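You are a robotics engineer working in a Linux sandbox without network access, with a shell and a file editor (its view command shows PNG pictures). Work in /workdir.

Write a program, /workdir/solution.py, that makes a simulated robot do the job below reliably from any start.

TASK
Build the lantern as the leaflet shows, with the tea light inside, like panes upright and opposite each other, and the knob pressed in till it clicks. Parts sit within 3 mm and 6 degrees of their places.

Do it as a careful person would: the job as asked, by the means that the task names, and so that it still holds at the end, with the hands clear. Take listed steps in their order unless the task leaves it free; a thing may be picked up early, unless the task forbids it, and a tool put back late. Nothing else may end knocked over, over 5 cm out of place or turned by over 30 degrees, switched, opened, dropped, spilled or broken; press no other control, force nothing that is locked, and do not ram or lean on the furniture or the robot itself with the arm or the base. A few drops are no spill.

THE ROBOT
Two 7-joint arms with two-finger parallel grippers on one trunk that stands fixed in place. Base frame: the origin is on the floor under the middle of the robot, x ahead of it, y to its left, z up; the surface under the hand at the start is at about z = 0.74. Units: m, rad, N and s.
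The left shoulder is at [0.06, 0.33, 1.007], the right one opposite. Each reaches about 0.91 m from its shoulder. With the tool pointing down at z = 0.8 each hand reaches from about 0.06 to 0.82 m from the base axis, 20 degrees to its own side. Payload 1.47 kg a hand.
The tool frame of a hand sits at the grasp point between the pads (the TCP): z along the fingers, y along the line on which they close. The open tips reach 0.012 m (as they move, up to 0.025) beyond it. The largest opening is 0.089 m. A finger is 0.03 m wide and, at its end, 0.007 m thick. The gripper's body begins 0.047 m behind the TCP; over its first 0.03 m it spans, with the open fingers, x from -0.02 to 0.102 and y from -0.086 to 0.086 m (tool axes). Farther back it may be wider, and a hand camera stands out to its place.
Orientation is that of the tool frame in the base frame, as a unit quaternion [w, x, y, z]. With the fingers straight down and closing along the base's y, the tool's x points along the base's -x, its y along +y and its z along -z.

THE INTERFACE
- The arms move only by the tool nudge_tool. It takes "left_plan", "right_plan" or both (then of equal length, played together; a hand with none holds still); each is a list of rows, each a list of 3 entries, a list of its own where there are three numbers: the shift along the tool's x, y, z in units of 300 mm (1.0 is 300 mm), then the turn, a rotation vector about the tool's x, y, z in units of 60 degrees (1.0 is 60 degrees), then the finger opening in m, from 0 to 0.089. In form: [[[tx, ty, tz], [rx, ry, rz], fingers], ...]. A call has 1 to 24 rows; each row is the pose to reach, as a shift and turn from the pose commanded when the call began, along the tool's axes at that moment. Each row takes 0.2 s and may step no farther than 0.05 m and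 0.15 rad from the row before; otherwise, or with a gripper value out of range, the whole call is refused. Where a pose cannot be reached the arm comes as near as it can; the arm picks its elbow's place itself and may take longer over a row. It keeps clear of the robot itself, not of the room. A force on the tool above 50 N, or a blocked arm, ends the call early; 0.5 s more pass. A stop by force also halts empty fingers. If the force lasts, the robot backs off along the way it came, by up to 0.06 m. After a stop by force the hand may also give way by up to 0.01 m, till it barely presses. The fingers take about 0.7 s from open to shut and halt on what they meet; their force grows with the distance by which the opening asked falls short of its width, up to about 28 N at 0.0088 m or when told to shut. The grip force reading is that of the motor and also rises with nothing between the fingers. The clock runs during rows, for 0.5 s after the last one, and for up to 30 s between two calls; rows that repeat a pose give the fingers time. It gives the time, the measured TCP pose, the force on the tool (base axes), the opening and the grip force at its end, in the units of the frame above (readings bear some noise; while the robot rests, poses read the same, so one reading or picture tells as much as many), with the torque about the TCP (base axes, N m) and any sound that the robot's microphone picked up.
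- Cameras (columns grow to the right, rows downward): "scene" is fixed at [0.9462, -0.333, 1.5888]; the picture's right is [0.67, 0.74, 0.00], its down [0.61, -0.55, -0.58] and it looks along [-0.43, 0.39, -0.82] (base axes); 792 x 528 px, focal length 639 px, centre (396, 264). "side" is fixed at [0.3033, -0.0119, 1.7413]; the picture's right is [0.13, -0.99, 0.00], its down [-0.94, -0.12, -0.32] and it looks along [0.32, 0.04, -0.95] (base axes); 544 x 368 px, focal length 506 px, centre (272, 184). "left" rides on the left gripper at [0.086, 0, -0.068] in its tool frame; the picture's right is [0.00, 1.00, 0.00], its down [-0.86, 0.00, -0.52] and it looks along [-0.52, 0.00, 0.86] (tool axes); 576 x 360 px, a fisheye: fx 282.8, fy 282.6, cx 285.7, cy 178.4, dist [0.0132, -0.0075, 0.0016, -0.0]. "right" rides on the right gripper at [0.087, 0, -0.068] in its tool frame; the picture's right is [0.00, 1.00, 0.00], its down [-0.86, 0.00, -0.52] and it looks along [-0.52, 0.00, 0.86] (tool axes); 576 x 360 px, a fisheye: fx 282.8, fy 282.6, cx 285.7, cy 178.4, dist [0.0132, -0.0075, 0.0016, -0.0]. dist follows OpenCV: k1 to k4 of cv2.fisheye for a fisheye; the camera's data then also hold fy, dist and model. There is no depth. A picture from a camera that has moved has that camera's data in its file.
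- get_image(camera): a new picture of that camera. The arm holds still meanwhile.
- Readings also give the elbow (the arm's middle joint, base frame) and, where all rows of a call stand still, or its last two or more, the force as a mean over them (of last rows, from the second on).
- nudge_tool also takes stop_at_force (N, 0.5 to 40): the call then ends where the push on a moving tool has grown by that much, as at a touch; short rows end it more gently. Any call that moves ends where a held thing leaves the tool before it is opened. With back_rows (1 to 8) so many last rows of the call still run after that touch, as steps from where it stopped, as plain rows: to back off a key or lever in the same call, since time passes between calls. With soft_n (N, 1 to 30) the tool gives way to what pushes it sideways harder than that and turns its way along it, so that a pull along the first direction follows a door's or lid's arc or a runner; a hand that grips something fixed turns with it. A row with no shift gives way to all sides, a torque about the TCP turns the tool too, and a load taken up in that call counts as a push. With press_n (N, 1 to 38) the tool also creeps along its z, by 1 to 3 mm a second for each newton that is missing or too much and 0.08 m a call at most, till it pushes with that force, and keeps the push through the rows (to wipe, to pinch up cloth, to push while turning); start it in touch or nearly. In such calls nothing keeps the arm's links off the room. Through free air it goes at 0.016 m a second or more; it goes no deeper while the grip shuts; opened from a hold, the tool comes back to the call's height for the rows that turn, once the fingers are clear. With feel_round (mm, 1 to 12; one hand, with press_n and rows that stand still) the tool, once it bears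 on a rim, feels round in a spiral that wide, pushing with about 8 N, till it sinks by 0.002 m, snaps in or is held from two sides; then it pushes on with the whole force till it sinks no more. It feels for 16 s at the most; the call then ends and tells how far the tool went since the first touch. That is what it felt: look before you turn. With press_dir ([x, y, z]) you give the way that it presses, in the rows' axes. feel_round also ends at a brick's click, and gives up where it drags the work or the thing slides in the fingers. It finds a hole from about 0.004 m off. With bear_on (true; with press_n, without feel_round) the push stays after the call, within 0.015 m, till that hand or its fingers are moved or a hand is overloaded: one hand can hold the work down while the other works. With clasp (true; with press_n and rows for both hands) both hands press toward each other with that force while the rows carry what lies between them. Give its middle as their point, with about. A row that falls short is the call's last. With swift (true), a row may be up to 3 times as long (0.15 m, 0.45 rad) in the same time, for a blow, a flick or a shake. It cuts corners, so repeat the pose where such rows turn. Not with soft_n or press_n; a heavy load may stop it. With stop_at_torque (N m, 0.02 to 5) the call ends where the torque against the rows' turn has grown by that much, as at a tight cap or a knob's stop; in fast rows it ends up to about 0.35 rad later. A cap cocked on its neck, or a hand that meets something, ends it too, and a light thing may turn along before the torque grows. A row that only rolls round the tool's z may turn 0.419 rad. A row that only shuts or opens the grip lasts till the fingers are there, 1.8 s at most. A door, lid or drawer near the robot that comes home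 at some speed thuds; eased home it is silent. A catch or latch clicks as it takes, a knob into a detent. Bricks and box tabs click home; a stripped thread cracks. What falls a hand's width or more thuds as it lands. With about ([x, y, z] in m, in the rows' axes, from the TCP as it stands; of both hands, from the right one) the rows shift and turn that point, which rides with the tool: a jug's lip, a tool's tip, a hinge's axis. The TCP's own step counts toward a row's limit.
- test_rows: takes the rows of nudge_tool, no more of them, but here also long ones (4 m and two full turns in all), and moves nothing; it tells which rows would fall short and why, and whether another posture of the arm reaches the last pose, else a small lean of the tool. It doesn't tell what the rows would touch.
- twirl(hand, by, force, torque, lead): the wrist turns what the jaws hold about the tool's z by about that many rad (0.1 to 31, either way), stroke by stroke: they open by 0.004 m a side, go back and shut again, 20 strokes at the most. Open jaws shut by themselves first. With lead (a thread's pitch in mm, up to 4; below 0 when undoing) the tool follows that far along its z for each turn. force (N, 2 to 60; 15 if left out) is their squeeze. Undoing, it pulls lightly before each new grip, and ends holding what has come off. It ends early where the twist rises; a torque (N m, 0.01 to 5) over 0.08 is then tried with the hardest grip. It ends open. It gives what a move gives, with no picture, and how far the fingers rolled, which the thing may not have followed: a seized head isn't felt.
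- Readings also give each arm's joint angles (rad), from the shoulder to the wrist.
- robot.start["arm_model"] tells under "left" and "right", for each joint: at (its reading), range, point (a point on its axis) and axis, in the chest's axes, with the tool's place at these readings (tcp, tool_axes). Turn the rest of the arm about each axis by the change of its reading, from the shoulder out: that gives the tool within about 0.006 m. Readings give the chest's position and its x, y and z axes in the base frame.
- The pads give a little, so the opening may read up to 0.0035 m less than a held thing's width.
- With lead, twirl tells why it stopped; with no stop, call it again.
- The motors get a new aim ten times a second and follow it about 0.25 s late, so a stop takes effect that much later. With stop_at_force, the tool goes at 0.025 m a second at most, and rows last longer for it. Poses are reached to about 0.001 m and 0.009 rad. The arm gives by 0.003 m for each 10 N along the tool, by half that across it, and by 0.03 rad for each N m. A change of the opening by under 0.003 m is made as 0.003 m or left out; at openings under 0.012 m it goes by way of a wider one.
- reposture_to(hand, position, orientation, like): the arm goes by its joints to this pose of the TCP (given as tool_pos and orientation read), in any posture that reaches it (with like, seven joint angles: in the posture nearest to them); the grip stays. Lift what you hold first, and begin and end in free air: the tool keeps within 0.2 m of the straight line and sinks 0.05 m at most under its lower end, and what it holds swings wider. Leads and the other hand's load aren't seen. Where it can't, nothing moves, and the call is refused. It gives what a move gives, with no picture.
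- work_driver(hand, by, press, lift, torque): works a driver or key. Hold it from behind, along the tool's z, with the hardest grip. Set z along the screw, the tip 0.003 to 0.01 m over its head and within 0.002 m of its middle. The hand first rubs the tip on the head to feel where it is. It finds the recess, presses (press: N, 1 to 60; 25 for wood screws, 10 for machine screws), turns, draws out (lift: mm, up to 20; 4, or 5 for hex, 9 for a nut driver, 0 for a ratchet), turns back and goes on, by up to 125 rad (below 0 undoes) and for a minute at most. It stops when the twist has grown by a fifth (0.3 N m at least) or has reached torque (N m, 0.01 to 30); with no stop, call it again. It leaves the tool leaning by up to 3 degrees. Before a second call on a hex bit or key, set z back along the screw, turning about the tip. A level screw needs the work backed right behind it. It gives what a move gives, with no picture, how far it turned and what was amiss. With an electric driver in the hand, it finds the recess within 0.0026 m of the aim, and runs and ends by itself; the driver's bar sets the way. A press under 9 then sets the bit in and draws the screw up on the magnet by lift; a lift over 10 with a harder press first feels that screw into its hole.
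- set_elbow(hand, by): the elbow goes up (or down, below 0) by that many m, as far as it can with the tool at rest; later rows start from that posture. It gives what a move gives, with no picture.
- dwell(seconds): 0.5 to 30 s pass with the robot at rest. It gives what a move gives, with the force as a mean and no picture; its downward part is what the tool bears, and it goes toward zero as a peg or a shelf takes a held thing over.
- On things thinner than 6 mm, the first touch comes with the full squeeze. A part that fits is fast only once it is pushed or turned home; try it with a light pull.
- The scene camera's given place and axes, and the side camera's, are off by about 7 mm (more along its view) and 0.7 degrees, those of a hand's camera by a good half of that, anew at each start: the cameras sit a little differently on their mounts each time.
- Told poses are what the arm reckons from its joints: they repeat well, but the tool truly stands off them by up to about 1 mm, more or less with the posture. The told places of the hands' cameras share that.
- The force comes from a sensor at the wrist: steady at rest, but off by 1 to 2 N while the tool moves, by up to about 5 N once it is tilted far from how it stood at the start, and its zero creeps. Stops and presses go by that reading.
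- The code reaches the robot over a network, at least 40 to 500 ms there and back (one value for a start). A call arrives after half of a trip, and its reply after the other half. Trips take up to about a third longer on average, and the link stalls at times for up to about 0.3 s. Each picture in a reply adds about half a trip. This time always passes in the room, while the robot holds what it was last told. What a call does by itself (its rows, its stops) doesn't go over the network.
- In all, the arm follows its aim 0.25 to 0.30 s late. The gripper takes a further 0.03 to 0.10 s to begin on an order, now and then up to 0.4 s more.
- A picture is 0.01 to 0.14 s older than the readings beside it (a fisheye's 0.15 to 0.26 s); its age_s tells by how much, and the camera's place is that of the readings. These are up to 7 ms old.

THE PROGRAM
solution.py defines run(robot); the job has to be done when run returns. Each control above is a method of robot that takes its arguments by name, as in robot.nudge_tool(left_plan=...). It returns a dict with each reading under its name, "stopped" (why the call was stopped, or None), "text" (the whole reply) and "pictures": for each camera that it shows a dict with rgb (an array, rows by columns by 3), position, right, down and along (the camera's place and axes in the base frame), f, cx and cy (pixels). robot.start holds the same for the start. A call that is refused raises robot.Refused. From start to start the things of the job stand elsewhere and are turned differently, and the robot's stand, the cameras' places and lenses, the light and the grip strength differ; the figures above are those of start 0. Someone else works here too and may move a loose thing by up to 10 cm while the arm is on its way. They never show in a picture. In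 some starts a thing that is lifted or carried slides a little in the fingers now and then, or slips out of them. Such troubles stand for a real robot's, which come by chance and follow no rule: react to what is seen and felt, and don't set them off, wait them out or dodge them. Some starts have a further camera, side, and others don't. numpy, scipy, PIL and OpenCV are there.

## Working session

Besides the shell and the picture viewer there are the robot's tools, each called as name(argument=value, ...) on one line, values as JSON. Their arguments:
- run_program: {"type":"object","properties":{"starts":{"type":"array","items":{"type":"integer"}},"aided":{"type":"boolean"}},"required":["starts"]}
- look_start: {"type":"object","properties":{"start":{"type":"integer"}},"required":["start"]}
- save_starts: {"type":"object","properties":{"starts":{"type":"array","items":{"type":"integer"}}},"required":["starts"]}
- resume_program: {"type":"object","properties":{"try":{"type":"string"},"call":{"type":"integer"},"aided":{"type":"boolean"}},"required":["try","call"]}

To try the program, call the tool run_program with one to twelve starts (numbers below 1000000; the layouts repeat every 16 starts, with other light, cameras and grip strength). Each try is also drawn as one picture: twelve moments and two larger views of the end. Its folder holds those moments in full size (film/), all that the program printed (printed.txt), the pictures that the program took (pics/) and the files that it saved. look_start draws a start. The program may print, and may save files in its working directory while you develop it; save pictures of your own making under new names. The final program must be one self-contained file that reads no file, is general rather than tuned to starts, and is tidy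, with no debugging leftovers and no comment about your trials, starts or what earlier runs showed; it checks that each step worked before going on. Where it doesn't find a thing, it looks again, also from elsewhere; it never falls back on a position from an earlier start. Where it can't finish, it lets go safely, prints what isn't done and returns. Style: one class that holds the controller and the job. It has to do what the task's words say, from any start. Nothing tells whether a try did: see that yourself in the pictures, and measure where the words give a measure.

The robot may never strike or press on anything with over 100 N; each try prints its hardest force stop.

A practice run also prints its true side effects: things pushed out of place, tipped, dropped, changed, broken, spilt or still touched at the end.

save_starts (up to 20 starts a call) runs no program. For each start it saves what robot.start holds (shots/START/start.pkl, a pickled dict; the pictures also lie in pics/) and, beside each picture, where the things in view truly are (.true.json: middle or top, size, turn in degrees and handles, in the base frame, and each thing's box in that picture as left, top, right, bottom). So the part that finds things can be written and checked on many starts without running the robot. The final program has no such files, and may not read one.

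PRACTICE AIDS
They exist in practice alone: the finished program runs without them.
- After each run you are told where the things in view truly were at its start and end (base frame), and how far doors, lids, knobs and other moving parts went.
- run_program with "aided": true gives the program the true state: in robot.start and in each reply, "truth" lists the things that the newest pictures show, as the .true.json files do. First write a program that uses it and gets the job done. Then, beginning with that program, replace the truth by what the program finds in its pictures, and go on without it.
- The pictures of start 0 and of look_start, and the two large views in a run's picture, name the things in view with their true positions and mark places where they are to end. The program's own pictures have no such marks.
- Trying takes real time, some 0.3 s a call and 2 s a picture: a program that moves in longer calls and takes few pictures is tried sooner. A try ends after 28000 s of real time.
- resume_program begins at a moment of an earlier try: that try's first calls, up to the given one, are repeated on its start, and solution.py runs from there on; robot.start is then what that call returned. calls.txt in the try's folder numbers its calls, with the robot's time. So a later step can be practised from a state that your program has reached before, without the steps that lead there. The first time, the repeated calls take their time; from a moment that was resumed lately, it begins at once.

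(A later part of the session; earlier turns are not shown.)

run_program(starts=[101,104,100,105,96,102], aided=true)

```text
start 101: the program ran to its end; ended at 1373 s after 597 calls; force stops 0; side effects: none; picture: runs/030_start101/film.png
truly, at the start (base frame, m): lantern base middle [0.52, 0.033, 0.747], turned -7.0 degrees; grooved post middle [0.759, 0.376, 0.808], turned 81.0 degrees; grooved post middle [0.75, 0.325, 0.808], turned 171.0 degrees; grooved post middle [0.742, 0.274, 0.808], turned 81.0 degrees; grooved post middle [0.734, 0.223, 0.808], turned 171.0 degrees; battery tea light middle [0.475, 0.181, 0.76], turned -84.0 degrees; red star pane middle [0.605, -0.161, 0.797], turned -6.0 degrees; green tree pane middle [0.595, -0.26, 0.797], turned -6.0 degrees; red star pane middle [0.6, -0.211, 0.797], turned -6.0 degrees; green tree pane middle [0.59, -0.31, 0.797], turned -6.0 degrees; top frame middle [0.593, 0.239, 0.757], turned -89.0 degrees; lantern roof middle [0.681, -0.023, 0.76], turned -178.0 degrees; brass knob middle [0.658, 0.064, 0.747], turned -128.0 degrees; pane block middle [0.598, -0.234, 0.751], turned -96.0 degrees
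truly, at the end (base frame, m): lantern base middle [0.516, 0.033, 0.747], turned -7.0 degrees; grooved post middle [0.469, -0.004, 0.807], turned -7.0 degrees; grooved post middle [0.479, 0.08, 0.806], turned -97.0 degrees; grooved post middle [0.553, -0.014, 0.806], turned 84.0 degrees; grooved post middle [0.563, 0.07, 0.807], turned 173.0 degrees; battery tea light middle [0.516, 0.033, 0.765], turned -79.0 degrees; red star pane middle [0.474, 0.038, 0.806], turned 83.0 degrees; green tree pane middle [0.51, -0.009, 0.806], turned -7.0 degrees; red star pane middle [0.558, 0.028, 0.806], turned 83.0 degrees; green tree pane middle [0.52, 0.075, 0.806], turned -7.0 degrees; top frame middle [0.516, 0.033, 0.863], turned -97.0 degrees; lantern roof middle [0.516, 0.033, 0.88], turned 173.0 degrees; brass knob middle [0.516, 0.033, 0.909], turned -125.0 degrees
Setback: no post is to be seen.
The lantern is built.
real 1648 cpu 245

start 104: the program ran to its end; ended at 1604 s after 571 calls; force stops 0; side effects: none; picture: runs/030_start104/film.png
truly, at the start (base frame, m): lantern base middle [0.562, 0.026, 0.747], turned 98.0 degrees; grooved post middle [0.625, 0.353, 0.808], turned 121.0 degrees; grooved post middle [0.652, 0.308, 0.808], turned -149.0 degrees; grooved post middle [0.678, 0.263, 0.808], turned 121.0 degrees; grooved post middle [0.705, 0.218, 0.808], turned -149.0 degrees; battery tea light middle [0.46, -0.102, 0.76], turned 7.0 degrees; red star pane middle [0.654, -0.166, 0.797], turned -8.0 degrees; green tree pane middle [0.641, -0.265, 0.797], turned -8.0 degrees; red star pane middle [0.647, -0.216, 0.797], turned -8.0 degrees; green tree pane middle [0.634, -0.315, 0.797], turned -8.0 degrees; top frame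 middle [0.495, 0.298, 0.757], turned -84.0 degrees; lantern roof middle [0.484, -0.259, 0.76], turned 139.0 degrees; brass knob middle [0.695, 0.115, 0.747], turned -172.0 degrees; pane block middle [0.644, -0.239, 0.751], turned -98.0 degrees; frame rest middle [0.495, 0.298, 0.747], turned -84.0 degrees; post block middle [0.678, 0.263, 0.748], turned -59.0 degrees
truly, at the end (base frame, m): lantern base middle [0.562, 0.026, 0.747], turned 98.0 degrees; grooved post middle [0.526, -0.021, 0.806], turned 9.0 degrees; grooved post middle [0.514, 0.062, 0.806], turned -79.0 degrees; grooved post middle [0.609, -0.009, 0.806], turned 98.0 degrees; grooved post middle [0.597, 0.074, 0.806], turned -172.0 degrees; battery tea light middle [0.562, 0.026, 0.765], turned 14.0 degrees; red star pane middle [0.568, -0.015, 0.806], turned 8.0 degrees; green tree pane middle [0.52, 0.021, 0.806], turned 98.0 degrees; red star pane middle [0.556, 0.069, 0.806], turned 8.0 degrees; green tree pane middle [0.604, 0.032, 0.806], turned -82.0 degrees; top frame middle [0.562, 0.027, 0.862], turned -82.0 degrees; lantern roof middle [0.563, 0.028, 0.88], turned -172.0 degrees; brass knob middle [0.535, 0.138, 0.747], turned 94.0 degrees; frame rest middle [0.495, 0.298, 0.747], turned -84.0 degrees
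Setback: the post slipped out of the fingers.
Setback: the green pane slipped out of the fingers.
Setback: the knob slipped out of the fingers.
Setback: the right hand has no clear way.
Setback: the right hand has no clear way.
Setback: the right hand has no clear way.
Setback: the left hand has no clear way.
Setback: the right hand has no clear way.
Not done: knob, click of the knob.
real 1788 cpu 398

start 100: the program ran to its end; ended at 2099 s after 857 calls; force stops 0; side effects: none; picture: runs/030_start100/film.png
truly, at the start (base frame, m): lantern base middle [0.477, 0.169, 0.747], turned 49.0 degrees; grooved post middle [0.636, 0.551, 0.808], turned 83.0 degrees; grooved post middle [0.63, 0.499, 0.808], turned 173.0 degrees; grooved post middle [0.624, 0.448, 0.808], turned 83.0 degrees; grooved post middle [0.618, 0.396, 0.808], turned 173.0 degrees; battery tea light middle [0.709, 0.179, 0.76], turned -53.0 degrees; red star pane middle [0.64, 0.014, 0.797], turned -21.0 degrees; green tree pane middle [0.604, -0.079, 0.797], turned -21.0 degrees; red star pane middle [0.622, -0.032, 0.797], turned -21.0 degrees; green tree pane middle [0.586, -0.126, 0.797], turned -21.0 degrees; top frame middle [0.492, 0.455, 0.757], turned -94.0 degrees; lantern roof middle [0.465, -0.078, 0.76], turned 63.0 degrees; brass knob middle [0.747, 0.256, 0.747], turned 119.0 degrees; frame rest middle [0.492, 0.455, 0.747], turned -94.0 degrees; post block middle [0.624, 0.448, 0.748], turned -97.0 degrees
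truly, at the end (base frame, m): lantern base middle [0.479, 0.17, 0.747], turned 49.0 degrees; grooved post middle [0.419, 0.167, 0.806], turned -41.0 degrees; grooved post middle [0.475, 0.23, 0.806], turned -132.0 degrees; grooved post middle [0.483, 0.111, 0.807], turned 48.0 degrees; grooved post middle [0.538, 0.174, 0.807], turned 139.0 degrees; battery tea light middle [0.479, 0.171, 0.765], turned -118.0 degrees; red star pane middle [0.511, 0.142, 0.806], turned 49.0 degrees; green tree pane middle [0.45, 0.139, 0.806], turned -41.0 degrees; red star pane middle [0.447, 0.199, 0.806], turned 49.0 degrees; green tree pane middle [0.507, 0.203, 0.806], turned -41.0 degrees; top frame middle [0.479, 0.171, 0.863], turned -132.0 degrees; lantern roof middle [0.49, 0.205, 0.886], turned 43.0 degrees; brass knob middle [0.5, 0.147, 0.761], turned -57.0 degrees; frame rest middle [0.492, 0.455, 0.747], turned -94.0 degrees; post block middle [0.622, 0.448, 0.748], turned -97.0 degrees
Setback: the lantern is not where it was seen.
Setback: the knob is not where it was seen.
Setback: no knob is to be seen.
Setback: no knob is to be seen.
Setback: no knob is to be seen.
Setback: no knob is to be seen.
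Not done: knob, click of the knob.
real 2540 cpu 426

start 105: the program ran to its end; ended at 1190 s after 556 calls; force stops 0; side effects: none; picture: runs/030_start105/film.png
truly, at the start (base frame, m): lantern base middle [0.551, -0.069, 0.747], turned -178.0 degrees; grooved post middle [0.71, 0.322, 0.808], turned 82.0 degrees; grooved post middle [0.703, 0.271, 0.808], turned 172.0 degrees; grooved post middle [0.696, 0.219, 0.808], turned 82.0 degrees; grooved post middle [0.689, 0.168, 0.808], turned 172.0 degrees; battery tea light middle [0.801, 0.176, 0.76], turned -74.0 degrees; red star pane middle [0.686, -0.211, 0.797], turned 15.0 degrees; green tree pane middle [0.713, -0.307, 0.797], turned 15.0 degrees; red star pane middle [0.7, -0.259, 0.797], turned 15.0 degrees; green tree pane middle [0.726, -0.356, 0.797], turned 15.0 degrees; top frame middle [0.558, 0.182, 0.757], turned -97.0 degrees; lantern roof middle [0.51, -0.221, 0.76], turned -6.0 degrees; brass knob middle [0.764, 0.032, 0.747], turned -180.0 degrees
truly, at the end (base frame, m): lantern base middle [0.553, -0.069, 0.747], turned -178.0 degrees; grooved post middle [0.509, -0.028, 0.806], turned -88.0 degrees; grooved post middle [0.597, -0.109, 0.806], turned 92.0 degrees; grooved post middle [0.512, -0.113, 0.806], turned 3.0 degrees; grooved post middle [0.593, -0.025, 0.806], turned -179.0 degrees; battery tea light middle [0.554, -0.069, 0.765], turned -65.0 degrees; red star pane middle [0.55, -0.027, 0.806], turned 2.0 degrees; green tree pane middle [0.51, -0.07, 0.806], turned 92.0 degrees; red star pane middle [0.554, -0.111, 0.806], turned 2.0 degrees; green tree pane middle [0.595, -0.067, 0.806], turned 92.0 degrees; top frame middle [0.553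, -0.069, 0.862], turned -88.0 degrees; lantern roof middle [0.553, -0.069, 0.88], turned 2.0 degrees; brass knob middle [0.553, -0.07, 0.909], turned -132.0 degrees
Setback: the red pane slipped out of the fingers.
Setback: the roof slipped out of the fingers.
The lantern is built.
real 1497 cpu 193

start 96: the program ran to its end; ended at 3740 s after 1276 calls; force stops 0; side effects: none; picture: runs/030_start96/film.png
truly, at the start (base frame, m): lantern base middle [0.594, 0.035, 0.747], turned 102.0 degrees; grooved post middle [0.716, 0.367, 0.808], turned 87.0 degrees; grooved post middle [0.714, 0.315, 0.808], turned 177.0 degrees; grooved post middle [0.711, 0.263, 0.808], turned 87.0 degrees; grooved post middle [0.709, 0.211, 0.808], turned 177.0 degrees; battery tea light middle [0.479, 0.021, 0.76], turned -19.0 degrees; red star pane middle [0.639, -0.095, 0.797], turned 17.0 degrees; green tree pane middle [0.67, -0.191, 0.797], turned 17.0 degrees; red star pane middle [0.654, -0.143, 0.797], turned 17.0 degrees; green tree pane middle [0.685, -0.238, 0.797], turned 17.0 degrees; top frame middle [0.503, 0.368, 0.757], turned -52.0 degrees; lantern roof middle [0.436, -0.101, 0.76], turned 102.0 degrees; brass knob middle [0.751, 0.442, 0.747], turned 65.0 degrees; frame rest middle [0.503, 0.368, 0.747], turned -52.0 degrees
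truly, at the end (base frame, m): lantern base middle [0.594, 0.036, 0.747], turned 102.0 degrees; grooved post middle [0.561, -0.014, 0.806], turned 100.0 degrees; grooved post middle [0.544, 0.069, 0.806], turned 12.0 degrees; grooved post middle [0.644, 0.003, 0.806], turned 102.0 degrees; grooved post middle [0.627, 0.085, 0.806], turned -167.0 degrees; battery tea light middle [0.595, 0.036, 0.765], turned -30.0 degrees; red star pane middle [0.603, -0.005, 0.806], turned 11.0 degrees; green tree pane middle [0.553, 0.028, 0.806], turned 102.0 degrees; red star pane middle [0.586, 0.077, 0.806], turned 11.0 degrees; green tree pane middle [0.636, 0.044, 0.806], turned 101.0 degrees; top frame middle [0.594, 0.036, 0.862], turned -79.0 degrees; lantern roof middle [0.594, 0.035, 0.88], turned 102.0 degrees; brass knob middle [0.594, 0.036, 0.909], turned -107.0 degrees; frame rest middle [0.503, 0.368, 0.747], turned -52.0 degrees
Setback: the post slipped out of the fingers.
Setback: the post slipped out of the fingers.
Setback: the post slipped out of the fingers.
Setback: the red pane slipped out of the fingers.
Setback: the green pane slipped out of the fingers.
Setback: the green pane could not be grasped as it lay.
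Setback: the green pane could not be grasped as it lay.
Setback: the knob slipped out of the fingers.
Setback: the knob slipped out of the fingers.
Setback: the knob slipped out of the fingers.
The lantern is built.
real 3951 cpu 954

start 102: the program ran to its end; ended at 1327 s after 533 calls; force stops 0; side effects: none; picture: runs/030_start102/film.png
truly, at the start (base frame, m): lantern base middle [0.517, 0.006, 0.747], turned 50.0 degrees; grooved post middle [0.657, 0.167, 0.808], turned 99.0 degrees; grooved post middle [0.666, 0.115, 0.808], turned -171.0 degrees; grooved post middle [0.674, 0.064, 0.808], turned 99.0 degrees; grooved post middle [0.682, 0.012, 0.808], turned -171.0 degrees; battery tea light middle [0.649, 0.265, 0.76], turned -172.0 degrees; red star pane middle [0.664, -0.216, 0.797], turned 4.0 degrees; green tree pane middle [0.67, -0.316, 0.797], turned 4.0 degrees; red star pane middle [0.667, -0.266, 0.797], turned 4.0 degrees; green tree pane middle [0.673, -0.366, 0.797], turned 4.0 degrees; top frame middle [0.52, 0.184, 0.757], turned -77.0 degrees; lantern roof middle [0.484, -0.154, 0.76], turned -107.0 degrees; brass knob middle [0.714, 0.036, 0.747], turned 31.0 degrees; pane block middle [0.668, -0.29, 0.751], turned -86.0 degrees
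truly, at the end (base frame, m): lantern base middle [0.518, 0.005, 0.747], turned 50.0 degrees; grooved post middle [0.523, -0.054, 0.807], turned 52.0 degrees; grooved post middle [0.513, 0.065, 0.807], turned -130.0 degrees; grooved post middle [0.458, 0.0, 0.807], turned -40.0 degrees; grooved post middle [0.577, 0.011, 0.807], turned 141.0 degrees; battery tea light middle [0.518, 0.005, 0.765], turned 176.0 degrees; red star pane middle [0.55, -0.021, 0.806], turned 51.0 degrees; green tree pane middle [0.491, -0.028, 0.806], turned -40.0 degrees; red star pane middle [0.486, 0.032, 0.806], turned 50.0 degrees; green tree pane middle [0.545, 0.037, 0.806], turned -40.0 degrees; top frame middle [0.518, 0.005, 0.863], turned -130.0 degrees; lantern roof middle [0.519, 0.005, 0.88], turned -130.0 degrees; brass knob middle [0.519, 0.005, 0.909], turned 110.0 degrees
Setback: the post slipped out of the fingers.
Setback: the knob could not be grasped as it lay.
The lantern is built.
real 1504 cpu 239
```

```bash
cd /workdir; cat dev/story.sh dev/seg.sh; bash dev/story.sh 030_start104 | tail -40
```

```text
#!/bin/bash
# story.sh RUN : one-line story of a run
awk '/^#[0-9]+ /{n=substr($1,2)} /^< plan/{p=$0; sub(/< plan [0-9.]*s /,"",p); next} /^> take /{print n":"$0 p; next} /^DROP|^Setback|^placed|^> straighten|^> shove|^> set_down|^< insert .*False|^CRASH|^Not done|^The lantern/{print n":"$0}' /workdir/runs/$1/log.txt | sed -e "s/Setback: the //; s/placed \([a-z ]*\) \[.*/OK/; s/ out of the fingers//; s/'//g; s/, /,/g; s/> take \[\([a-z ]*\)\]/\1/; s/< insert.*False/miss/; s/is not where it was seen/NOTSEEN/; s/could not be grasped as it lay/NOGRASP/; s/(left,/(L/; s/(right,/(R/; s/DROP (.*/DROP/; s/> //" | awk -F: '{k=$2; if(k==last){c++} else {if(NR>1)printf "%s%s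; ",prev,(c>1?" x"c:""); prev=$0; last=k; c=1}} END{print prev}'
#!/bin/bash
# seg.sh RUN from to [width] : condensed log between two calls
awk -v a=$2 -v b=$3 '/^#[0-9]+ /{k=substr($1,2)+0} k>=a && k<=b' /workdir/runs/$1/log.txt | grep -v "^> plan\|^< take\|^= state\|^< examine\|^< fetch" | sed -e 's/nudge_tool //; s/ {} / /; s/  */ /g; s/\[ /[/g; s/ \]/]/g; s/ at \[.*ERR/ ERR/; s/, .press_dir[^]]*\]//; s/ t=[0-9.]*//; s/stopped in row \([0-9]*\).*by as much as.*/STOP\1/; s/.stop_at_force.: /saf/; s/ right / R /; s/ left / L /; s/ n=[0-9]*//' | awk '/ pic /{printf "%s ",$1; next} /^ fit/{if($2==last && $2!="base+"){q=substr($4,3)+0; if(q>bq+0.1){bq=q;keep=$0}; next} if(keep)print keep; keep=$0; last=$2; bq=substr($4,3)+0; next} {if(keep)print keep; keep=""; last=""; print}' | cut -c1-${4:-130}
52:tea light(L0,38,15,0,0,0); 71:OK; 80:post(L1,18,0,0,0,0); 86:DROP; 101:OK; 107:post(L1,18,0,0,0,0); 129:OK; 135:post(L3,18,0,0,0,0); 171:OK; 176:post(L2,18,0,0,0,0); 184:post slipped.; 205:OK; 210:red pane(R23,3,180,22,1,0); 236:OK; 242:red pane(R23,3,180,22,2,0); 270:OK; 276:green pane(R25,3,180,22,2,0); 304:OK; 304:straighten [post]; 317:green pane(R26,3,180,22,2,0); 332:straighten [post]; 342:green pane slipped.; 365:green pane(R114,73,0,0,15,72); 374:set_down [right]; 391:green pane(R37,3,180,22,3,0); 420:OK; 425:frame(L1,32,0,0,0,0); 442:OK; 447:roof(R1,26,90,0,0,0); 465:OK; 470:knob(L111,18,45,0,11,90); 479:knob slipped.; 497:knob(R154,18,0,0,21,21); 499:right hand has no clear way.; 515:knob(R153,18,0,0,21,21); 517:right hand has no clear way.; 533:knob(R159,18,0,0,21,21); 535:right hand has no clear way.; 551:knob(L161,18,0,0,21,21); 552:left hand has no clear way.; 569:knob(R171,18,0,0,21,21); 571:right hand has no clear way.; 571:Not done: knob,click of the knob.
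```

```bash
cd /workdir; bash dev/story.sh 030_start100 | tail -40;  bash dev/story.sh 030_start96 | tail -40
```

```text
50:tea light(L2,38,255,0,0,0); 87:OK; 92:post(L1,18,0,0,0,0); 99:DROP; 118:OK; 123:post(L1,18,0,0,1,0); 144:OK; 149:post(L3,18,0,0,0,0); 171:OK; 177:post(L2,18,0,0,0,0); 204:OK; 210:red pane(L24,3,180,22,2,0); 239:OK; 244:red pane(L24,3,180,22,0,0); 271:straighten [post]; 296:OK; 301:green pane(R23,3,0,22,0,0); 329:OK; 334:green pane(L25,3,0,22,0,0); 363:OK; 368:frame(L1,32,0,0,0,0); 388:OK; 393:roof(L1,26,0,0,0,0); 413:OK; 418:knob(L61,18,180,0,9,70); 483:lantern NOTSEEN.; 523:knob NOTSEEN.; 606:Setback: no knob is to be seen. x4; 857:Not done: knob,click of the knob.
50:tea light(L1,38,345,0,0,0); 70:OK; 75:post(L1,18,0,0,0,0); 97:OK; 103:post(L1,18,0,0,0,0); 125:OK; 131:post(L4,18,0,0,0,0); 139:post slipped.; 162:post(L71,18,0,0,0,90); 170:post slipped.; 193:post(L84,18,0,0,20,70); 226:OK; 232:post(L1,18,0,0,0,0); 240:DROP; 241:post slipped.; 266:post(L80,18,180,0,10,80); 299:post(R7,18,0,0,0,0); 345:OK; 352:red pane(R23,3,0,22,2,0); 378:OK; 383:red pane(R28,3,0,22,1,0); 390:DROP; 391:red pane slipped.; 410:red pane(R31,3,0,22,10,10); 436:OK; 441:green pane(R24,3,0,22,0,0); 471:OK; 477:green pane(R37,3,0,22,10,10); 484:DROP; 485:green pane slipped.; 557:shove [green pane]; 565:green pane NOGRASP.; 588:shove [green pane]; 597:green pane NOGRASP.; 620:green pane(R226,73,0,72,58,50); 647:OK; 653:frame(L1,32,0,0,0,0); 675:OK; 680:roof(L1,26,0,0,0,0); 701:OK; 707:knob(L110,18,0,0,19,19); 714:set_down [left]; 717:knob slipped.; 740:knob(R1419,18,0,0,0,0); 750:set_down [right]; 766:knob(L1418,18,0,0,0,0); 773:set_down [left]; 789:knob(L1419,18,0,0,0,0); 796:set_down [left]; 815:knob(L1418,18,0,0,0,0); 822:set_down [left]; 835:knob(L1419,18,0,0,0,0); 843:set_down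 [left]; 846:knob slipped.; 868:knob(L1419,18,0,0,0,0); 875:set_down [left]; 892:knob(R1419,18,0,0,0,0); 901:set_down [right]; 917:knob(L1419,18,0,0,0,0); 925:set_down [left]; 938:knob(L1419,18,0,0,0,0); 945:set_down [left]; 959:knob(R1418,18,0,0,0,0); 968:set_down [right]; 984:knob(L1418,18,0,0,0,0); 992:set_down [left]; 1007:knob(R1418,18,0,0,0,0); 1016:set_down [right]; 1035:knob(L1419,18,0,0,0,0); 1043:set_down [left]; 1057:knob(R1420,18,0,0,0,0); 1067:set_down [right]; 1083:knob(R1418,18,0,0,0,0); 1093:set_down [right]; 1111:knob(R1420,18,0,0,0,0); 1121:set_down [right]; 1137:knob(L1418,18,0,0,0,0); 1144:set_down [left]; 1158:knob(L1418,18,0,0,0,0); 1165:set_down [left]; 1179:knob(R1418,18,0,0,0,0); 1189:set_down [right]; 1207:knob(R1418,18,0,0,0,0); 1217:knob slipped.; 1235:knob(L61,18,270,0,1,80); 1268:OK; 1276:The lantern is built.
```

```bash
cd /workdir; sed -n 228,326p src/60_job.py; cat src/25_kinds.py; cat src/20_parts.py
```

```text
        start, end = (moved(inv(axes) @ where, head)[:, 0].min() for where in (slot.part.pose, upright))
        return self.plan_push(slot.part, [stroke(0, axes, (start - 14, 0, -2), yaw, pitch, (end - start + 6.5) * axes[:3, 0])
                                          for yaw in (90, 270) for pitch in (0, -15, 15, -30, 30)])

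    def plan_slide(self):
        """Poses that lead the base into the clear and into easy reach of both hands; and the small parts in that way."""
        start, others = self.base.pose, self.scenery(self.base)
        moves = np.array([(0, 0, 0)] + [(x - start[0, 3], y - start[1, 3], yaw) for x in range(455, 680, 12)
                                        for y in range(-180, 181, 12) for yaw in (0, -14, 14, -28, 28)])
        ways = np.array([[pose((x, y, 0)) @ start @ yawed(yaw) for x, y, yaw in np.linspace(0, move, 6)] for move in moves])
        back = inv(ways)[..., :2, :]
        gaps = np.array([abs(back[..., :3] @ moved(thing.pose, thing.shape.skin[:120]).T + back[..., 3:]).max(2).min(2) - 60
                         for thing in others])
        crowding = 2 * np.maximum(0, 45 - gaps[..., -1]) + 1000 * (gaps.min(2) < np.minimum(10, gaps[..., 0] - 1))
        tolls = np.array([{'roof': 50, 'tea light': 50, 'knob': 90}.get(thing.kind, np.inf) for thing in others])
        stretch = np.maximum(*[self.stretch(hand, ways[:, -1, :3, 3]) for hand in HANDS])
        costs = (np.maximum(stretch, 600) + 2 * np.maximum(stretch, 655) + np.minimum(crowding, tolls[:, None]).sum(0)
                 + 0.1 * norm(moves[:, :2], axis=1) + 0.2 * abs(moves[:, 2]))
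        best = costs.argmin()
        if stretch[0] < 660 or costs[best] > costs[0] - 35:
            return None, []
        return ways[best], [thing for thing, wanted in zip(others, crowding[:, best] > tolls) if wanted]

    # ---- Taking

    def examine(self, part):
        """Measures a loose part from close by, and sees which way round it is. Returns the views."""
        self.focus = part.pose[:2, 3]
        hand = self.free_hand(self.focus)
        views = self.inspect(hand, part, (190,) * (4 if part.doubt == ANY_WAY else 2))
        if self.measure(part, views, (7, 4, 2, 2)) < 0.38:
            self.things = self.things if part is self.base else self.scenery(part)
            raise RuntimeError(f'the {part.kind} is not where it was seen')
        if part.kind.endswith('pane') and upside_down(part, self.things, views):
            part.pose = part.pose @ turned_over(104, (1, 0, 0))
        if part.kind == 'post':
            for _ in range(3):
                if groove_turn(part, self.things, views)[1] < 0.7:
                    views = self.inspect(hand, part, (190,), views)
                    self.measure(part, views)
            part.pose = part.pose @ yawed(groove_turn(part, self.things, views)[0])
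        part.pose = bedded(part)
        return views

    def take(self, part, choice, views):
        hand, grasp, part.pose = choice.hand, choice.grasp, choice.grasp.start
        self.set_jaws(hand, grasp.opening)
        self.travel(hand, part.pose @ grasp.tool @ raised(-40), 35)
        view = self.look(hand)
        share, shown = filling(part, self.scenery(part), [view])
        if shown > 0.015 and share < 0.27:
            raise RuntimeError(f'the {part.kind} is not where it was seen')
        self.measure(part, views + [view], (3, 2), (1.5, 1.5, 0.5, 0.5, 0.5, 2))
        part.pose = bedded(part)
        goal = part.pose @ grasp.tool
        self.straight(hand, goal @ raised(-30))
        self.straight(hand, goal, 3, stop_at_force=5)
        if norm((self.tool(hand) - goal)[:3, 3]) > 3:
            raise RuntimeError(f'the fingers met something before the {part.kind}')
        if gap_between(gripper(goal, grasp.width), []) < 1.4 and not self.reading['stopped']:
            self.sink(hand, 6, 3)
        self.set_jaws(hand, max(0, grasp.width - 13))
        if abs(self.width(hand) - grasp.width + 1) > 3.2 or self.width(hand) < 1:
            self.set_jaws(hand, grasp.opening)
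            raise RuntimeError(f'the fingers did not close on the {part.kind}')
        off = inv(self.tool(hand)) @ part.pose @ grasp.tool
        part.grip = pose(off[:3, 3] * (1, 0, 1), turn_of(off) * (0, 1, 0)) @ inv(grasp.tool)
        part.origin, part.width, part.pose = part.pose, self.width(hand), self.tool(hand) @ part.grip
        self.held[hand], self.jaws[hand], self.errand, self.clicked = part, 0.0, choice.errand, False
        if KINDS[part.kind].sag and part.doubt != ANY_WAY:
            self.homes.append((KINDS[part.kind], part.origin))
        self.lift(hand, 35, self.way_out(hand))

    def push(self, hand, move):
        """Makes a stroke with the shut fingers."""
        self.jaws[hand] = 0.0
        self.travel(hand, move.tool @ raised(-35), 35)
        self.straight(hand, move.tool, 3, stop_at_force=5)
        if move.rise:
            self.sink(hand, 5 - move.rise, 3)
            self.straight(hand, raised(move.rise) @ self.aim[hand])
        self.straight(hand, pose(move.way) @ self.aim[hand], 3, stop_at_force=9 if move.rise < 0 else 6)
        self.straight(hand, pose(-4 * unit(move.way)) @ self.aim[hand] @ raised(-40), 5)

    def shove(self, part, views):
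        """Pushes a part away from what it lies against, if there is a way to. It then has to be found again."""
        gap, wall = self.nearest(part)
        if gap < 25 and wall.doubt and not among(wall, self.lantern()):
            self.measure(wall, views, (3, 2))
        choice = self.plan_shove(part)
        if choice is not None:
            self.push(*choice)
            self.things = self.scenery(part)

    def straighten(self, slot):
        """Pushes a leaning post upright. If it does not stay so, it has to be put in anew."""
        for hand in sorted(HANDS, key=lambda side: self.held[side] is not None):
            self.reach(hand, [self.resting_pose(hand)])
        self.focus = slot.part.pose[:2, 3]
def pinch(point, yaws, width, bites, spare=16, swings=range(-180, 180, 10), cost=0):
    """Grasps about a point of a part: the tool's pose in the part's frame, for each way round, swing and depth."""
    return [Record(tool=pose(point) @ yawed(yaw) @ pose(turn=(0, 180 + swing, 0)) @ raised(bite - finger_tip(width)),
                   width=width, opening=min(89, width + spare), cost=cost + 9 * rank)
            for yaw in yaws for swing in swings for rank, bite in enumerate(bites)]


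def finger_tip(opening):
    """How far the finger tips reach beyond the grasp point."""
    return np.sqrt(55 ** 2 - (opening / 2 - 9) ** 2) - 30


def lying(turn, height, span, step):
    return [(yawed(yaw) @ pose(turn=turn), TABLE + height) for yaw in np.arange(0, span, step)]


def kind(count, rests, fallen=(), grasps=(), turns=(0,), flip=None, depth=0, play=0.0, freedom=(0,) * 6, shorts=(0,), sag=0):
    """Describes things of which there are count.

    rests and fallen are their attitudes as laid out and as they may come to lie. The turns about the upright,
    and the flip, leave a part looking the same. It goes into its seat by depth, may miss that sideways by play,
    is let go one of the shorts above it, and is then free to shift and turn a little. A long part can slide down
    in the fingers by sag and still be held.
    """
    return Record(count=count, rests=rests, fallen=list(fallen), grasps=grasps, turns=turns, depth=depth, play=play,
                  flips=[np.eye(4)] + [flip] * (flip is not None), freedom=np.array(freedom), shorts=shorts, sag=sag)


def errand_to(goal, cost=0, slot=None, turn=0, short=0, via=()):
    """Where a part is to go: into a slot, with a turn and let go short of its seat, or on to the table, via some poses."""
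    return Record(goal=goal, cost=cost, slot=slot, turn=turn, short=short, via=via)


def turned_over(height, axis):
    return raised(height) @ pose(turn=180 * unit(np.array(axis, float)))


def rim_grasps(offset, height, *details):
    """Grasps across any one side of a square ring."""
    return [Record(**{**vars(grasp), 'tool': yawed(turn) @ grasp.tool})
            for turn in QUARTERS for grasp in pinch((0, offset, height), (0, 180), *details)]


def end_grasps(rest, middle, length):
    """Grasps from above that take a lying part by its two ends, with the middle or the side of the fingers."""
    return [Record(tool=inv(rest) @ yawed(yaw, (middle, aside, 0.8 + finger_tip(length))) @ pose(turn=(0, 180, 0)),
                   width=length, opening=length + 14, cost=60 + abs(aside)) for yaw in (90, 270) for aside in (0, -8, 8)]


UPRIGHT, QUARTERS, ALL_ROUND = (0, 0, 0), range(0, 360, 90), range(0, 360, 15)
PANE = kind(2, lying(UPRIGHT, 5, 180, 4), lying((90, 0, 0), 1.5, 360, 4),
            pinch((0, 0, 90), (0, 180), 3, (36, 18, 10), 20)
            + [grasp for height in (92, 52, 14) for grasp in pinch((0, 0, height), (90, 270), 73, (6, 1.2), 7, cost=40)]
            + [grasp for x, z in itertools.product((-22, 0, 22), (90, 52, 14))
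               for grasp in pinch((x, 0, z), (0, 180), 3, (6,), 12, range(-180, 180, 15), cost=60)],
            (0, 180), depth=113, play=0.6, shorts=(22, 46, 72), sag=20)
KINDS = {
    'frame': kind(1, lying(UPRIGHT, 14, 90, 5), lying(UPRIGHT, 0, 90, 5),
                  rim_grasps(43.45, 3.5, 32, (2.6, 0), 14, (-60, -45, -25, -10, 0, 10, 25, 45, 60)),
                  QUARTERS, turned_over(7, (1, 0, 0)), depth=8, play=1.6, freedom=(2, 2, 0, 0, 0, 2)),
    'base': kind(1, lying(UPRIGHT, 0, 90, 5), (), rim_grasps(36.6, 10, 46.5, (2.5, 0), 7, (-10, 0, 10)), QUARTERS),
    'post': kind(4, lying(UPRIGHT, 16, 90, 15), lying((0, 90, 0), 9, 180, 4),
                 pinch((0, 0, 95), QUARTERS, 18, (35, 20, 12, 7, 2, -3)) + pinch((0, 0, 109), QUARTERS, 8, (3,), cost=90),
                 flip=turned_over(105, (1, 1, 0)), depth=8, play=1.0, freedom=(1.5, 1.5, 0, 9, 9, 9), sag=20),
    'red pane': PANE,
    'green pane': PANE,
    # A roof on its back is turned over in stages: let go on its edge at 63 degrees, it tips upright.
    'roof': kind(1, lying(UPRIGHT, 6, 90, 8),
                 lying((180, 0, 0), 34, 90, 8) + lying((129, 0, 0), 31.5, 360, 8) + lying((63, 0, 0), 32, 360, 8),
                 pinch((0, 0, 26), QUARTERS, 26, (6.5, 3, 0), 20) + pinch((0, 0, 3), QUARTERS, 71.6, (3, -8), 14, cost=90)
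                 + pinch((0, 0, 16.5), QUARTERS, 71.6, (8,), 14, (-90, -80, 80, 90), cost=90),
                 QUARTERS, depth=6, play=1.4, freedom=(2, 2, 0, 0, 0, 4)),
    'tea light': kind(1, lying(UPRIGHT, 0, 1, 1), lying((0, 90, 0), 19, 360, 15) + lying((0, 133, 0), 28.9, 360, 15),
                      pinch((0, 0, 14), ALL_ROUND, 38, (4, 0), 18, range(-180, 180, 15)), ALL_ROUND, depth=9, play=1.6),
    'knob': kind(1, lying((0, 79, 0), 5.4, 360, 12), lying((180, 0, 0), 24, 1, 1),
                 pinch((0, 0, 19), range(0, 360, 30), 18, (7.5, 5, 2.5), 14) + end_grasps(pose((0, 0, 5.4), (0, 79, 0)), 9, 30),
                 ALL_ROUND, depth=6, play=1.0, freedom=(3, 3, 16, 16, 16, 0)),
    'post block': kind(1, lying(UPRIGHT, 0, 180, 3)),
    'pane block': kind(1, lying(UPRIGHT, 0, 180, 4)),
    'frame rest': kind(1, ()),
}
TUMBLED = [(pose(turn=turn), None) for turn in Rotation.random(1500, 0).as_rotvec(degrees=True)]
# The leaflet's steps: each part and its place on the base. A post's grooves face its own x and y.
LEAFLET = [('tea light', raised(5)),
           *[('post', yawed(90 * k, (*at, 14))) for k, at in enumerate(CORNERS)],
           *[('red pane', yawed(0, (0, y, 14))) for y in (-42, 42)],
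           *[('green pane', yawed(90, (x, 0, 14))) for x in (-42, 42)],
           ('frame', raised(119)), ('roof', raised(126)), ('knob', raised(160))]
# Where a part is tried if it does not go in, in units of its play.
TRIALS = [(0, 0), (0, 0), (0, 1), (0, -1), (1, 0), (-1, 0), (1, 1), (-1, -1), (1, -1), (-1, 1)]


def table_attitudes(name):
    spec, skin = KINDS[name], SHAPES[name].skin
    return [(turn, height) for turn, height in spec.rests + spec.fallen if moved(turn, skin)[:, 2].min() + height < TABLE + 1]


def mishaps(name):
    """Families of attitudes in which a part may be found after a fall: on the table, or on other things at any height."""
    spec = KINDS[name]
    if name == 'tea light':
        return [spec.fallen[:24], spec.fallen[24:]] + [
            [(turn, None) for turn, _ in lying((0, tilt, 0), 0, 360, 15)] for tilt in (15, 45, 90, 135)]
    return [spec.fallen, [(turn, None) for turn, _ in spec.rests + spec.fallen], TUMBLED] if spec.fallen else []


def bedded(part):
    """A part's pose, made exact if it is close to lying on the bare table. A round part on its side gets its y level."""
    spec, where = KINDS[part.kind], part.pose
    if spec.turns == ALL_ROUND and abs(where[2, 2]) < 0.99:
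        where = where @ yawed(np.degrees(np.arctan2(-where[2, 1], -where[2, 0])))
    middle = moved(where, part.shape.middle)
    for (turn, height), flip, spin in itertools.product(table_attitudes(part.kind), spec.flips, QUARTERS):
        up = (where @ flip @ yawed(spin))[:3, :3] @ turn[2, :3]
        gap = middle[2] - height - moved(turn, part.shape.middle)[2]
        if up[2] > 0.995 and abs(gap) < 2.5:
            return pose(middle - (0, 0, gap), np.degrees(np.cross(up, (0, 0, 1)))) @ pose(-middle) @ where
    return where


# The parts. Each has its origin in the middle of the face that it stands on in the lantern.
CORNERS = [(-42, -42), (42, -42), (42, 42), (-42, 42)]
TEA_LIGHTS = [shape((lathed((18.7, 0), (18.7, 22.3)), WHITE, WHITE),
                    (lathed((2.5, 22.3), (4.5, 27.5), (4, 32), (0.8, 41.5), sides=10), BRASS, BRASS),
                    up=pose(turn=(0, tilt, 0))[2, :3]) for tilt in range(0, 181, 45)]
SHAPES = {
    'base': shape((slab(119.2, 119.2, 0, 14, corner=5), BLACK, LIGHT),
                  *[(slab(9, 9, 13, 14.05, at), LIGHT, BLACK) for at in CORNERS]),
    'tea light': TEA_LIGHTS[0],
    'post': shape((slab(18, 18, 0, 105), DARK, DARK), (slab(8, 8, -8, 113), DARK, DARK)),
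    'red pane': shape((slab(73, 3, 0, 104), RED, RED)),
    'green pane': shape((slab(73, 3, 0, 104), GREEN, GREEN)),
    'frame': shape(*[(moved(yawed(90 * k), slab(118.8, 31.9, 0, 7, (0, 43.45), 0)), BLACK, LIGHT) for k in range(4)],
                   *[(slab(10, 10, -0.05, 7.05, at), LIGHT, BLACK) for at in CORNERS]),
    'roof': shape((slab(52, 52, -6, 0), DARK, LIGHT), (slab(71.6, 71.6, 0, 6, corner=2), DARK, DARK),
                  (slab(57.6, 57.6, 6, 12, corner=2), DARK, DARK), (slab(43, 43, 12, 18, corner=2), DARK, DARK),
                  (slab(26, 26, 18, 34), DARK, DARK), (lathed((3.1, 33), (3.1, 34.05), sides=8), DARK, BLACK)),
    'knob': shape((lathed((1.7, -6), (2.4, -5), (2.4, 0), sides=10), BRASS, BRASS),
                  (lathed((5.5, 0), (5.5, 15), sides=16), BRASS, BRASS),
                  (lathed((7, 14), (9, 16), (9, 21.5), (6.5, 24), sides=16), BRASS, BRASS)),
    'post block': shape((slab(256, 56, 0, 16, corner=3), LIGHT, LIGHT)),
    'pane block': shape((slab(200, 100, 0, 23, corner=3), LIGHT, LIGHT)),
    'frame rest': shape((slab(110, 110, 0, 13), BLACK, BLACK)),
}
# Spots (across, up) of a pane that its star or tree covers only when it is the right way up.
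MOTIFS = {'red pane': [(0.7, 67.5), (10.5, 38), (17, 57.3)], 'green pane': [(11, 33), (12, 30), (15, 30)]}


def shape_of(name, where):
    """The shape of a thing in a pose. A tilted tea light is taken to have tipped about its own y."""
    return TEA_LIGHTS[round(tilt_of(where) / 45)] if name == 'tea light' else SHAPES[name]
```

```bash
cd /workdir; bash dev/seg.sh 030_start104 465 520 200
```

```text
#465  fit base+ v=1 q=0.81 ERR [1.02 0.32 -0.07] yaw 0.4 tilt 0.1/0
 fit base+ v=1 q=0.78 ERR [2.2 1.31 0.88] yaw 1.4 tilt 0.3/0
 fit roof v=2 q=0.93 ERR [-0.56 -1.03 0.05] yaw -0.1 tilt 0.6/0
placed roof [-0.5 1.1 0.1]
< put 2.7s 
> fetch ['knob']
> examine ['knob']
#466 R p=[371.9 -541.2 1058.7] w=35.6 F=[0.7, -1.7, 0.4] 
#467 L p=[699.8 142. 848.2] w=88.8 F=[0.1, -0.1, 0.4] 
#468 #469 L p=[704.4 131.7 851.5] w=88.8 F=[-0.1, -0.1, 0.1] 
#470  fit knob v=2 q=0.82 ERR [-0.28 -0.52 -0.25] yaw -19.6 tilt 79.4/79
< plan 1.5s ('left', 111, 18, 45, 0, 11, 90)
> take ['knob']
#471 L p=[704.5 131.7 851.] w=32.0 F=[-0.1, -0.2, 0.1] 
#472 L p=[692.5 114.6 807.8] w=32.0 F=[-0.3, -0.4, 0.7] 
#473  fit knob v=3 q=0.85 ERR [-0.15 -0.62 -0.53] yaw -0.9 tilt 79.3/79
#474 L p=[695.1 114.2 797.9] w=32.0 F=[-0.2, -0.4, 0.9] 
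#475 L {saf5} p=[701.3 115.4 768.4] w=32.0 F=[-0.2, -0.7, 0.6] 
#476 L {saf3} p=[701. 115.5 766.1] w=32.0 F=[-0.3, -0.5, 1.3] STOP4
#477 L p=[701.1 115.7 766.6] w=18.0 F=[-0.4, 0.3, 2.1] 
#478 L p=[700.7 115.2 811.] w=18.0 F=[-0.2, -0.6, 0.4] 
> put ['left', 'knob']
#479 L p=[701.3 114.2 1019.4] w=0.0 F=[-0.1, -0.5, 0.5] stopped in row 6 (left hand): the held thing left the tool; the commanded pose is now the ['heard: thud, thud']
Setback: the knob slipped out of the fingers.
> survey []
#480 L p=[701.4 114.2 1019.4] w=8.0 F=[-0.4, -0.6, 0.4] 
#481 L p=[693.6 113.4 1067.9] w=8.0 F=[0.0, -0.4, 0.3] 
#482 L p=[370.1 539.6 1060.2] w=8.0 F=[-0.3, -0.4, 0.3] 
#483 L p=[660.4 261.3 1007.5] w=88.4 F=[-0.2, -0.3, 0.2] 
#484 #485 L p=[689.4 111.2 978.1] w=88.4 F=[-0.2, -0.7, 0.3] 
#486 #487 L p=[604.1 43.5 952.2] w=88.4 F=[-0.1, -0.4, 0.5] 
#488 #489 L p=[578.7 112.5 952.6] w=88.4 F=[-0.1, -0.8, 0.9] 
#490 #491 L p=[610.3 -18.5 1007.9] w=88.4 F=[-0.2, -0.6, 0.4] 
#492 > find_lantern []
 fit base+ v=5 q=0.79 ERR [0.78 0.36 -0.3] yaw 0.5 tilt 0.2/0
< find_lantern 1.1s 
 fit post block v=5 q=0.93 ERR [-0.78 0.02 -0.44] yaw -0.4 tilt 0.8/0
 fit pane block v=4 q=0.88 ERR [-0.27 -0.23 1.64] yaw -0.3 tilt 1.5/0
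> take_stock []
 fit knob v=5 q=0.89 ERR [0.13 -0.42 0.66] yaw -28.9 tilt 79.4/79
< survey 6.8s 
> fetch ['knob']
> examine ['knob']
#493 L p=[529.9 164.9 849.1] w=88.4 F=[0.1, -0.2, 0.7] 
#494 #495 L p=[539.3 156.4 862.9] w=88.4 F=[0.4, -0.3, 0.5] 
#496 L p=[538.2 156.8 851.1] w=88.4 F=[0.3, -0.2, 0.3] 
#497  fit knob v=2 q=0.89 ERR [0.81 -0.93 -0.5] yaw -21.4 tilt 82.4/79
< plan 1.5s 
> detours ['knob']
< plan 1.9s ('right', 61, 18, 315, 0, 1, 80)
< plan 1.8s ('right', 58, 18, 90, 0, 1, 80)
< plan 1.7s ('left', 60, 18, 225, 0, 1, 80)
< plan 1.8s ('right', 58, 18, 120, 0, 1, 80)
< plan 1.9s ('right', 60, 18, 120, 0, 1, 80)
< plan 1.8s ('left', 58, 18, 240, 0, 1, 80)
< plan 1.8s ('left', 61, 18, 60, 0, 1, 80)
< plan 1.9s ('left', 56, 18, 240, 0, 1, 80)
< plan 1.8s ('right', 57, 18, 300, 0, 1, 80)
< plan 1.8s ('left', 58, 18, 45, 0, 1, 80)
< detours 18.2s 
< plan 10.7s ('right', 154, 18, 0, 0, 21, 21)
> take ['knob']
#498 R p=[372. -541.1 1058.7] w=31.6 F=[0.7, -2.0, 0.7] 
#499 L p=[370.7 540.8 1059.4] w=88.4 F=[0.2, -0.5, 0.3] 
Setback: the R hand has no clear way.
> survey []
#500 L p=[545.4 138.2 1045.5] w=88.4 F=[0.0, -0.9, 0.6] 
#501 #502 L p=[507.9 244.6 952.2] w=88.4 F=[0.2, -0.8, 0.4] 
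#503 #504 L p=[484.2 84.7 950.1] w=88.4 F=[-0.3, -0.8, 0.7] 
#505 L p=[472.8 45.8 952.9] w=88.4 F=[0.0, -0.6, 0.6] 
#506 #507 L p=[418.7 138.4 952.8] w=88.4 F=[-0.1, -1.3, 1.0] 
#508 #509 L p=[553.2 -10. 1006.8] w=88.4 F=[0.0, -0.4, 0.7] 
#510 > find_lantern []
 fit base+ v=5 q=0.79 ERR [0.7 0.42 -0.2] yaw 0.5 tilt 0.4/0
< find_lantern 1.2s 
 fit post block v=5 q=0.93 ERR [0.14 1.02 -0.48] yaw -0.4 tilt 0.3/0
 fit knob v=5 q=0.83 ERR [0.64 0.08 0.6] yaw -28.6 tilt 78.9/79
> take_stock []
< survey 4.6s 
> fetch ['knob']
> examine ['knob']
#511 L p=[531.2 164.9 848.4] w=88.4 F=[0.1, -0.5, 1.0] 
#512 #513 L p=[539.3 156.1 861.9] w=88.4 F=[0.1, -0.4, 0.5] 
#514 L p=[538.9 155.8 850.6] w=88.4 F=[-0.2, -0.5, 0.7] 
#515  fit knob v=2 q=0.85 ERR [0.72 -0.99 -0.28] yaw -25.0 tilt 80.1/79
< plan 1.4s 
> detours ['knob']
< plan 1.5s ('right', 57, 18, 300, 0, 1, 80)
< plan 1.7s ('right', 59, 18, 75, 0, 1, 80)
< plan 1.7s ('left', 58, 18, 45, 0, 1, 80)
< plan 1.7s ('right', 62, 18, 105, 0, 1, 80)
< plan 1.5s ('right', 59, 18, 75, 0, 1, 80)
< plan 1.6s ('left', 60, 18, 225, 0, 1, 80)
< plan 1.6s ('left', 59, 18, 270, 0, 1, 80)
< plan 1.5s ('left', 58, 18, 255, 0, 1, 80)
< plan 1.6s ('left', 59, 18, 225, 0, 1, 80)
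< plan 1.8s ('left', 59, 18, 45, 0, 1, 80)
< detours 16.3s 
< plan 11.1s ('right', 153, 18, 0, 0, 21, 21)
> take ['knob']
#516 R p=[372. -541.1 1058.7] w=31.6 F=[1.1, -1.7, 0.6] 
#517 L p=[370.2 540.4 1059.5] w=88.4 F=[-0.1, -0.6, 0.7] 
Setback: the R hand has no clear way.
> survey []
#518 L p=[545.5 138.3 1046.2] w=88.4 F=[-0.2, -0.9, 1.3] 
#519 #520 L p=[508.7 243.9 951.9] w=88.4 F=[0.0, -0.8, 0.9] 
```

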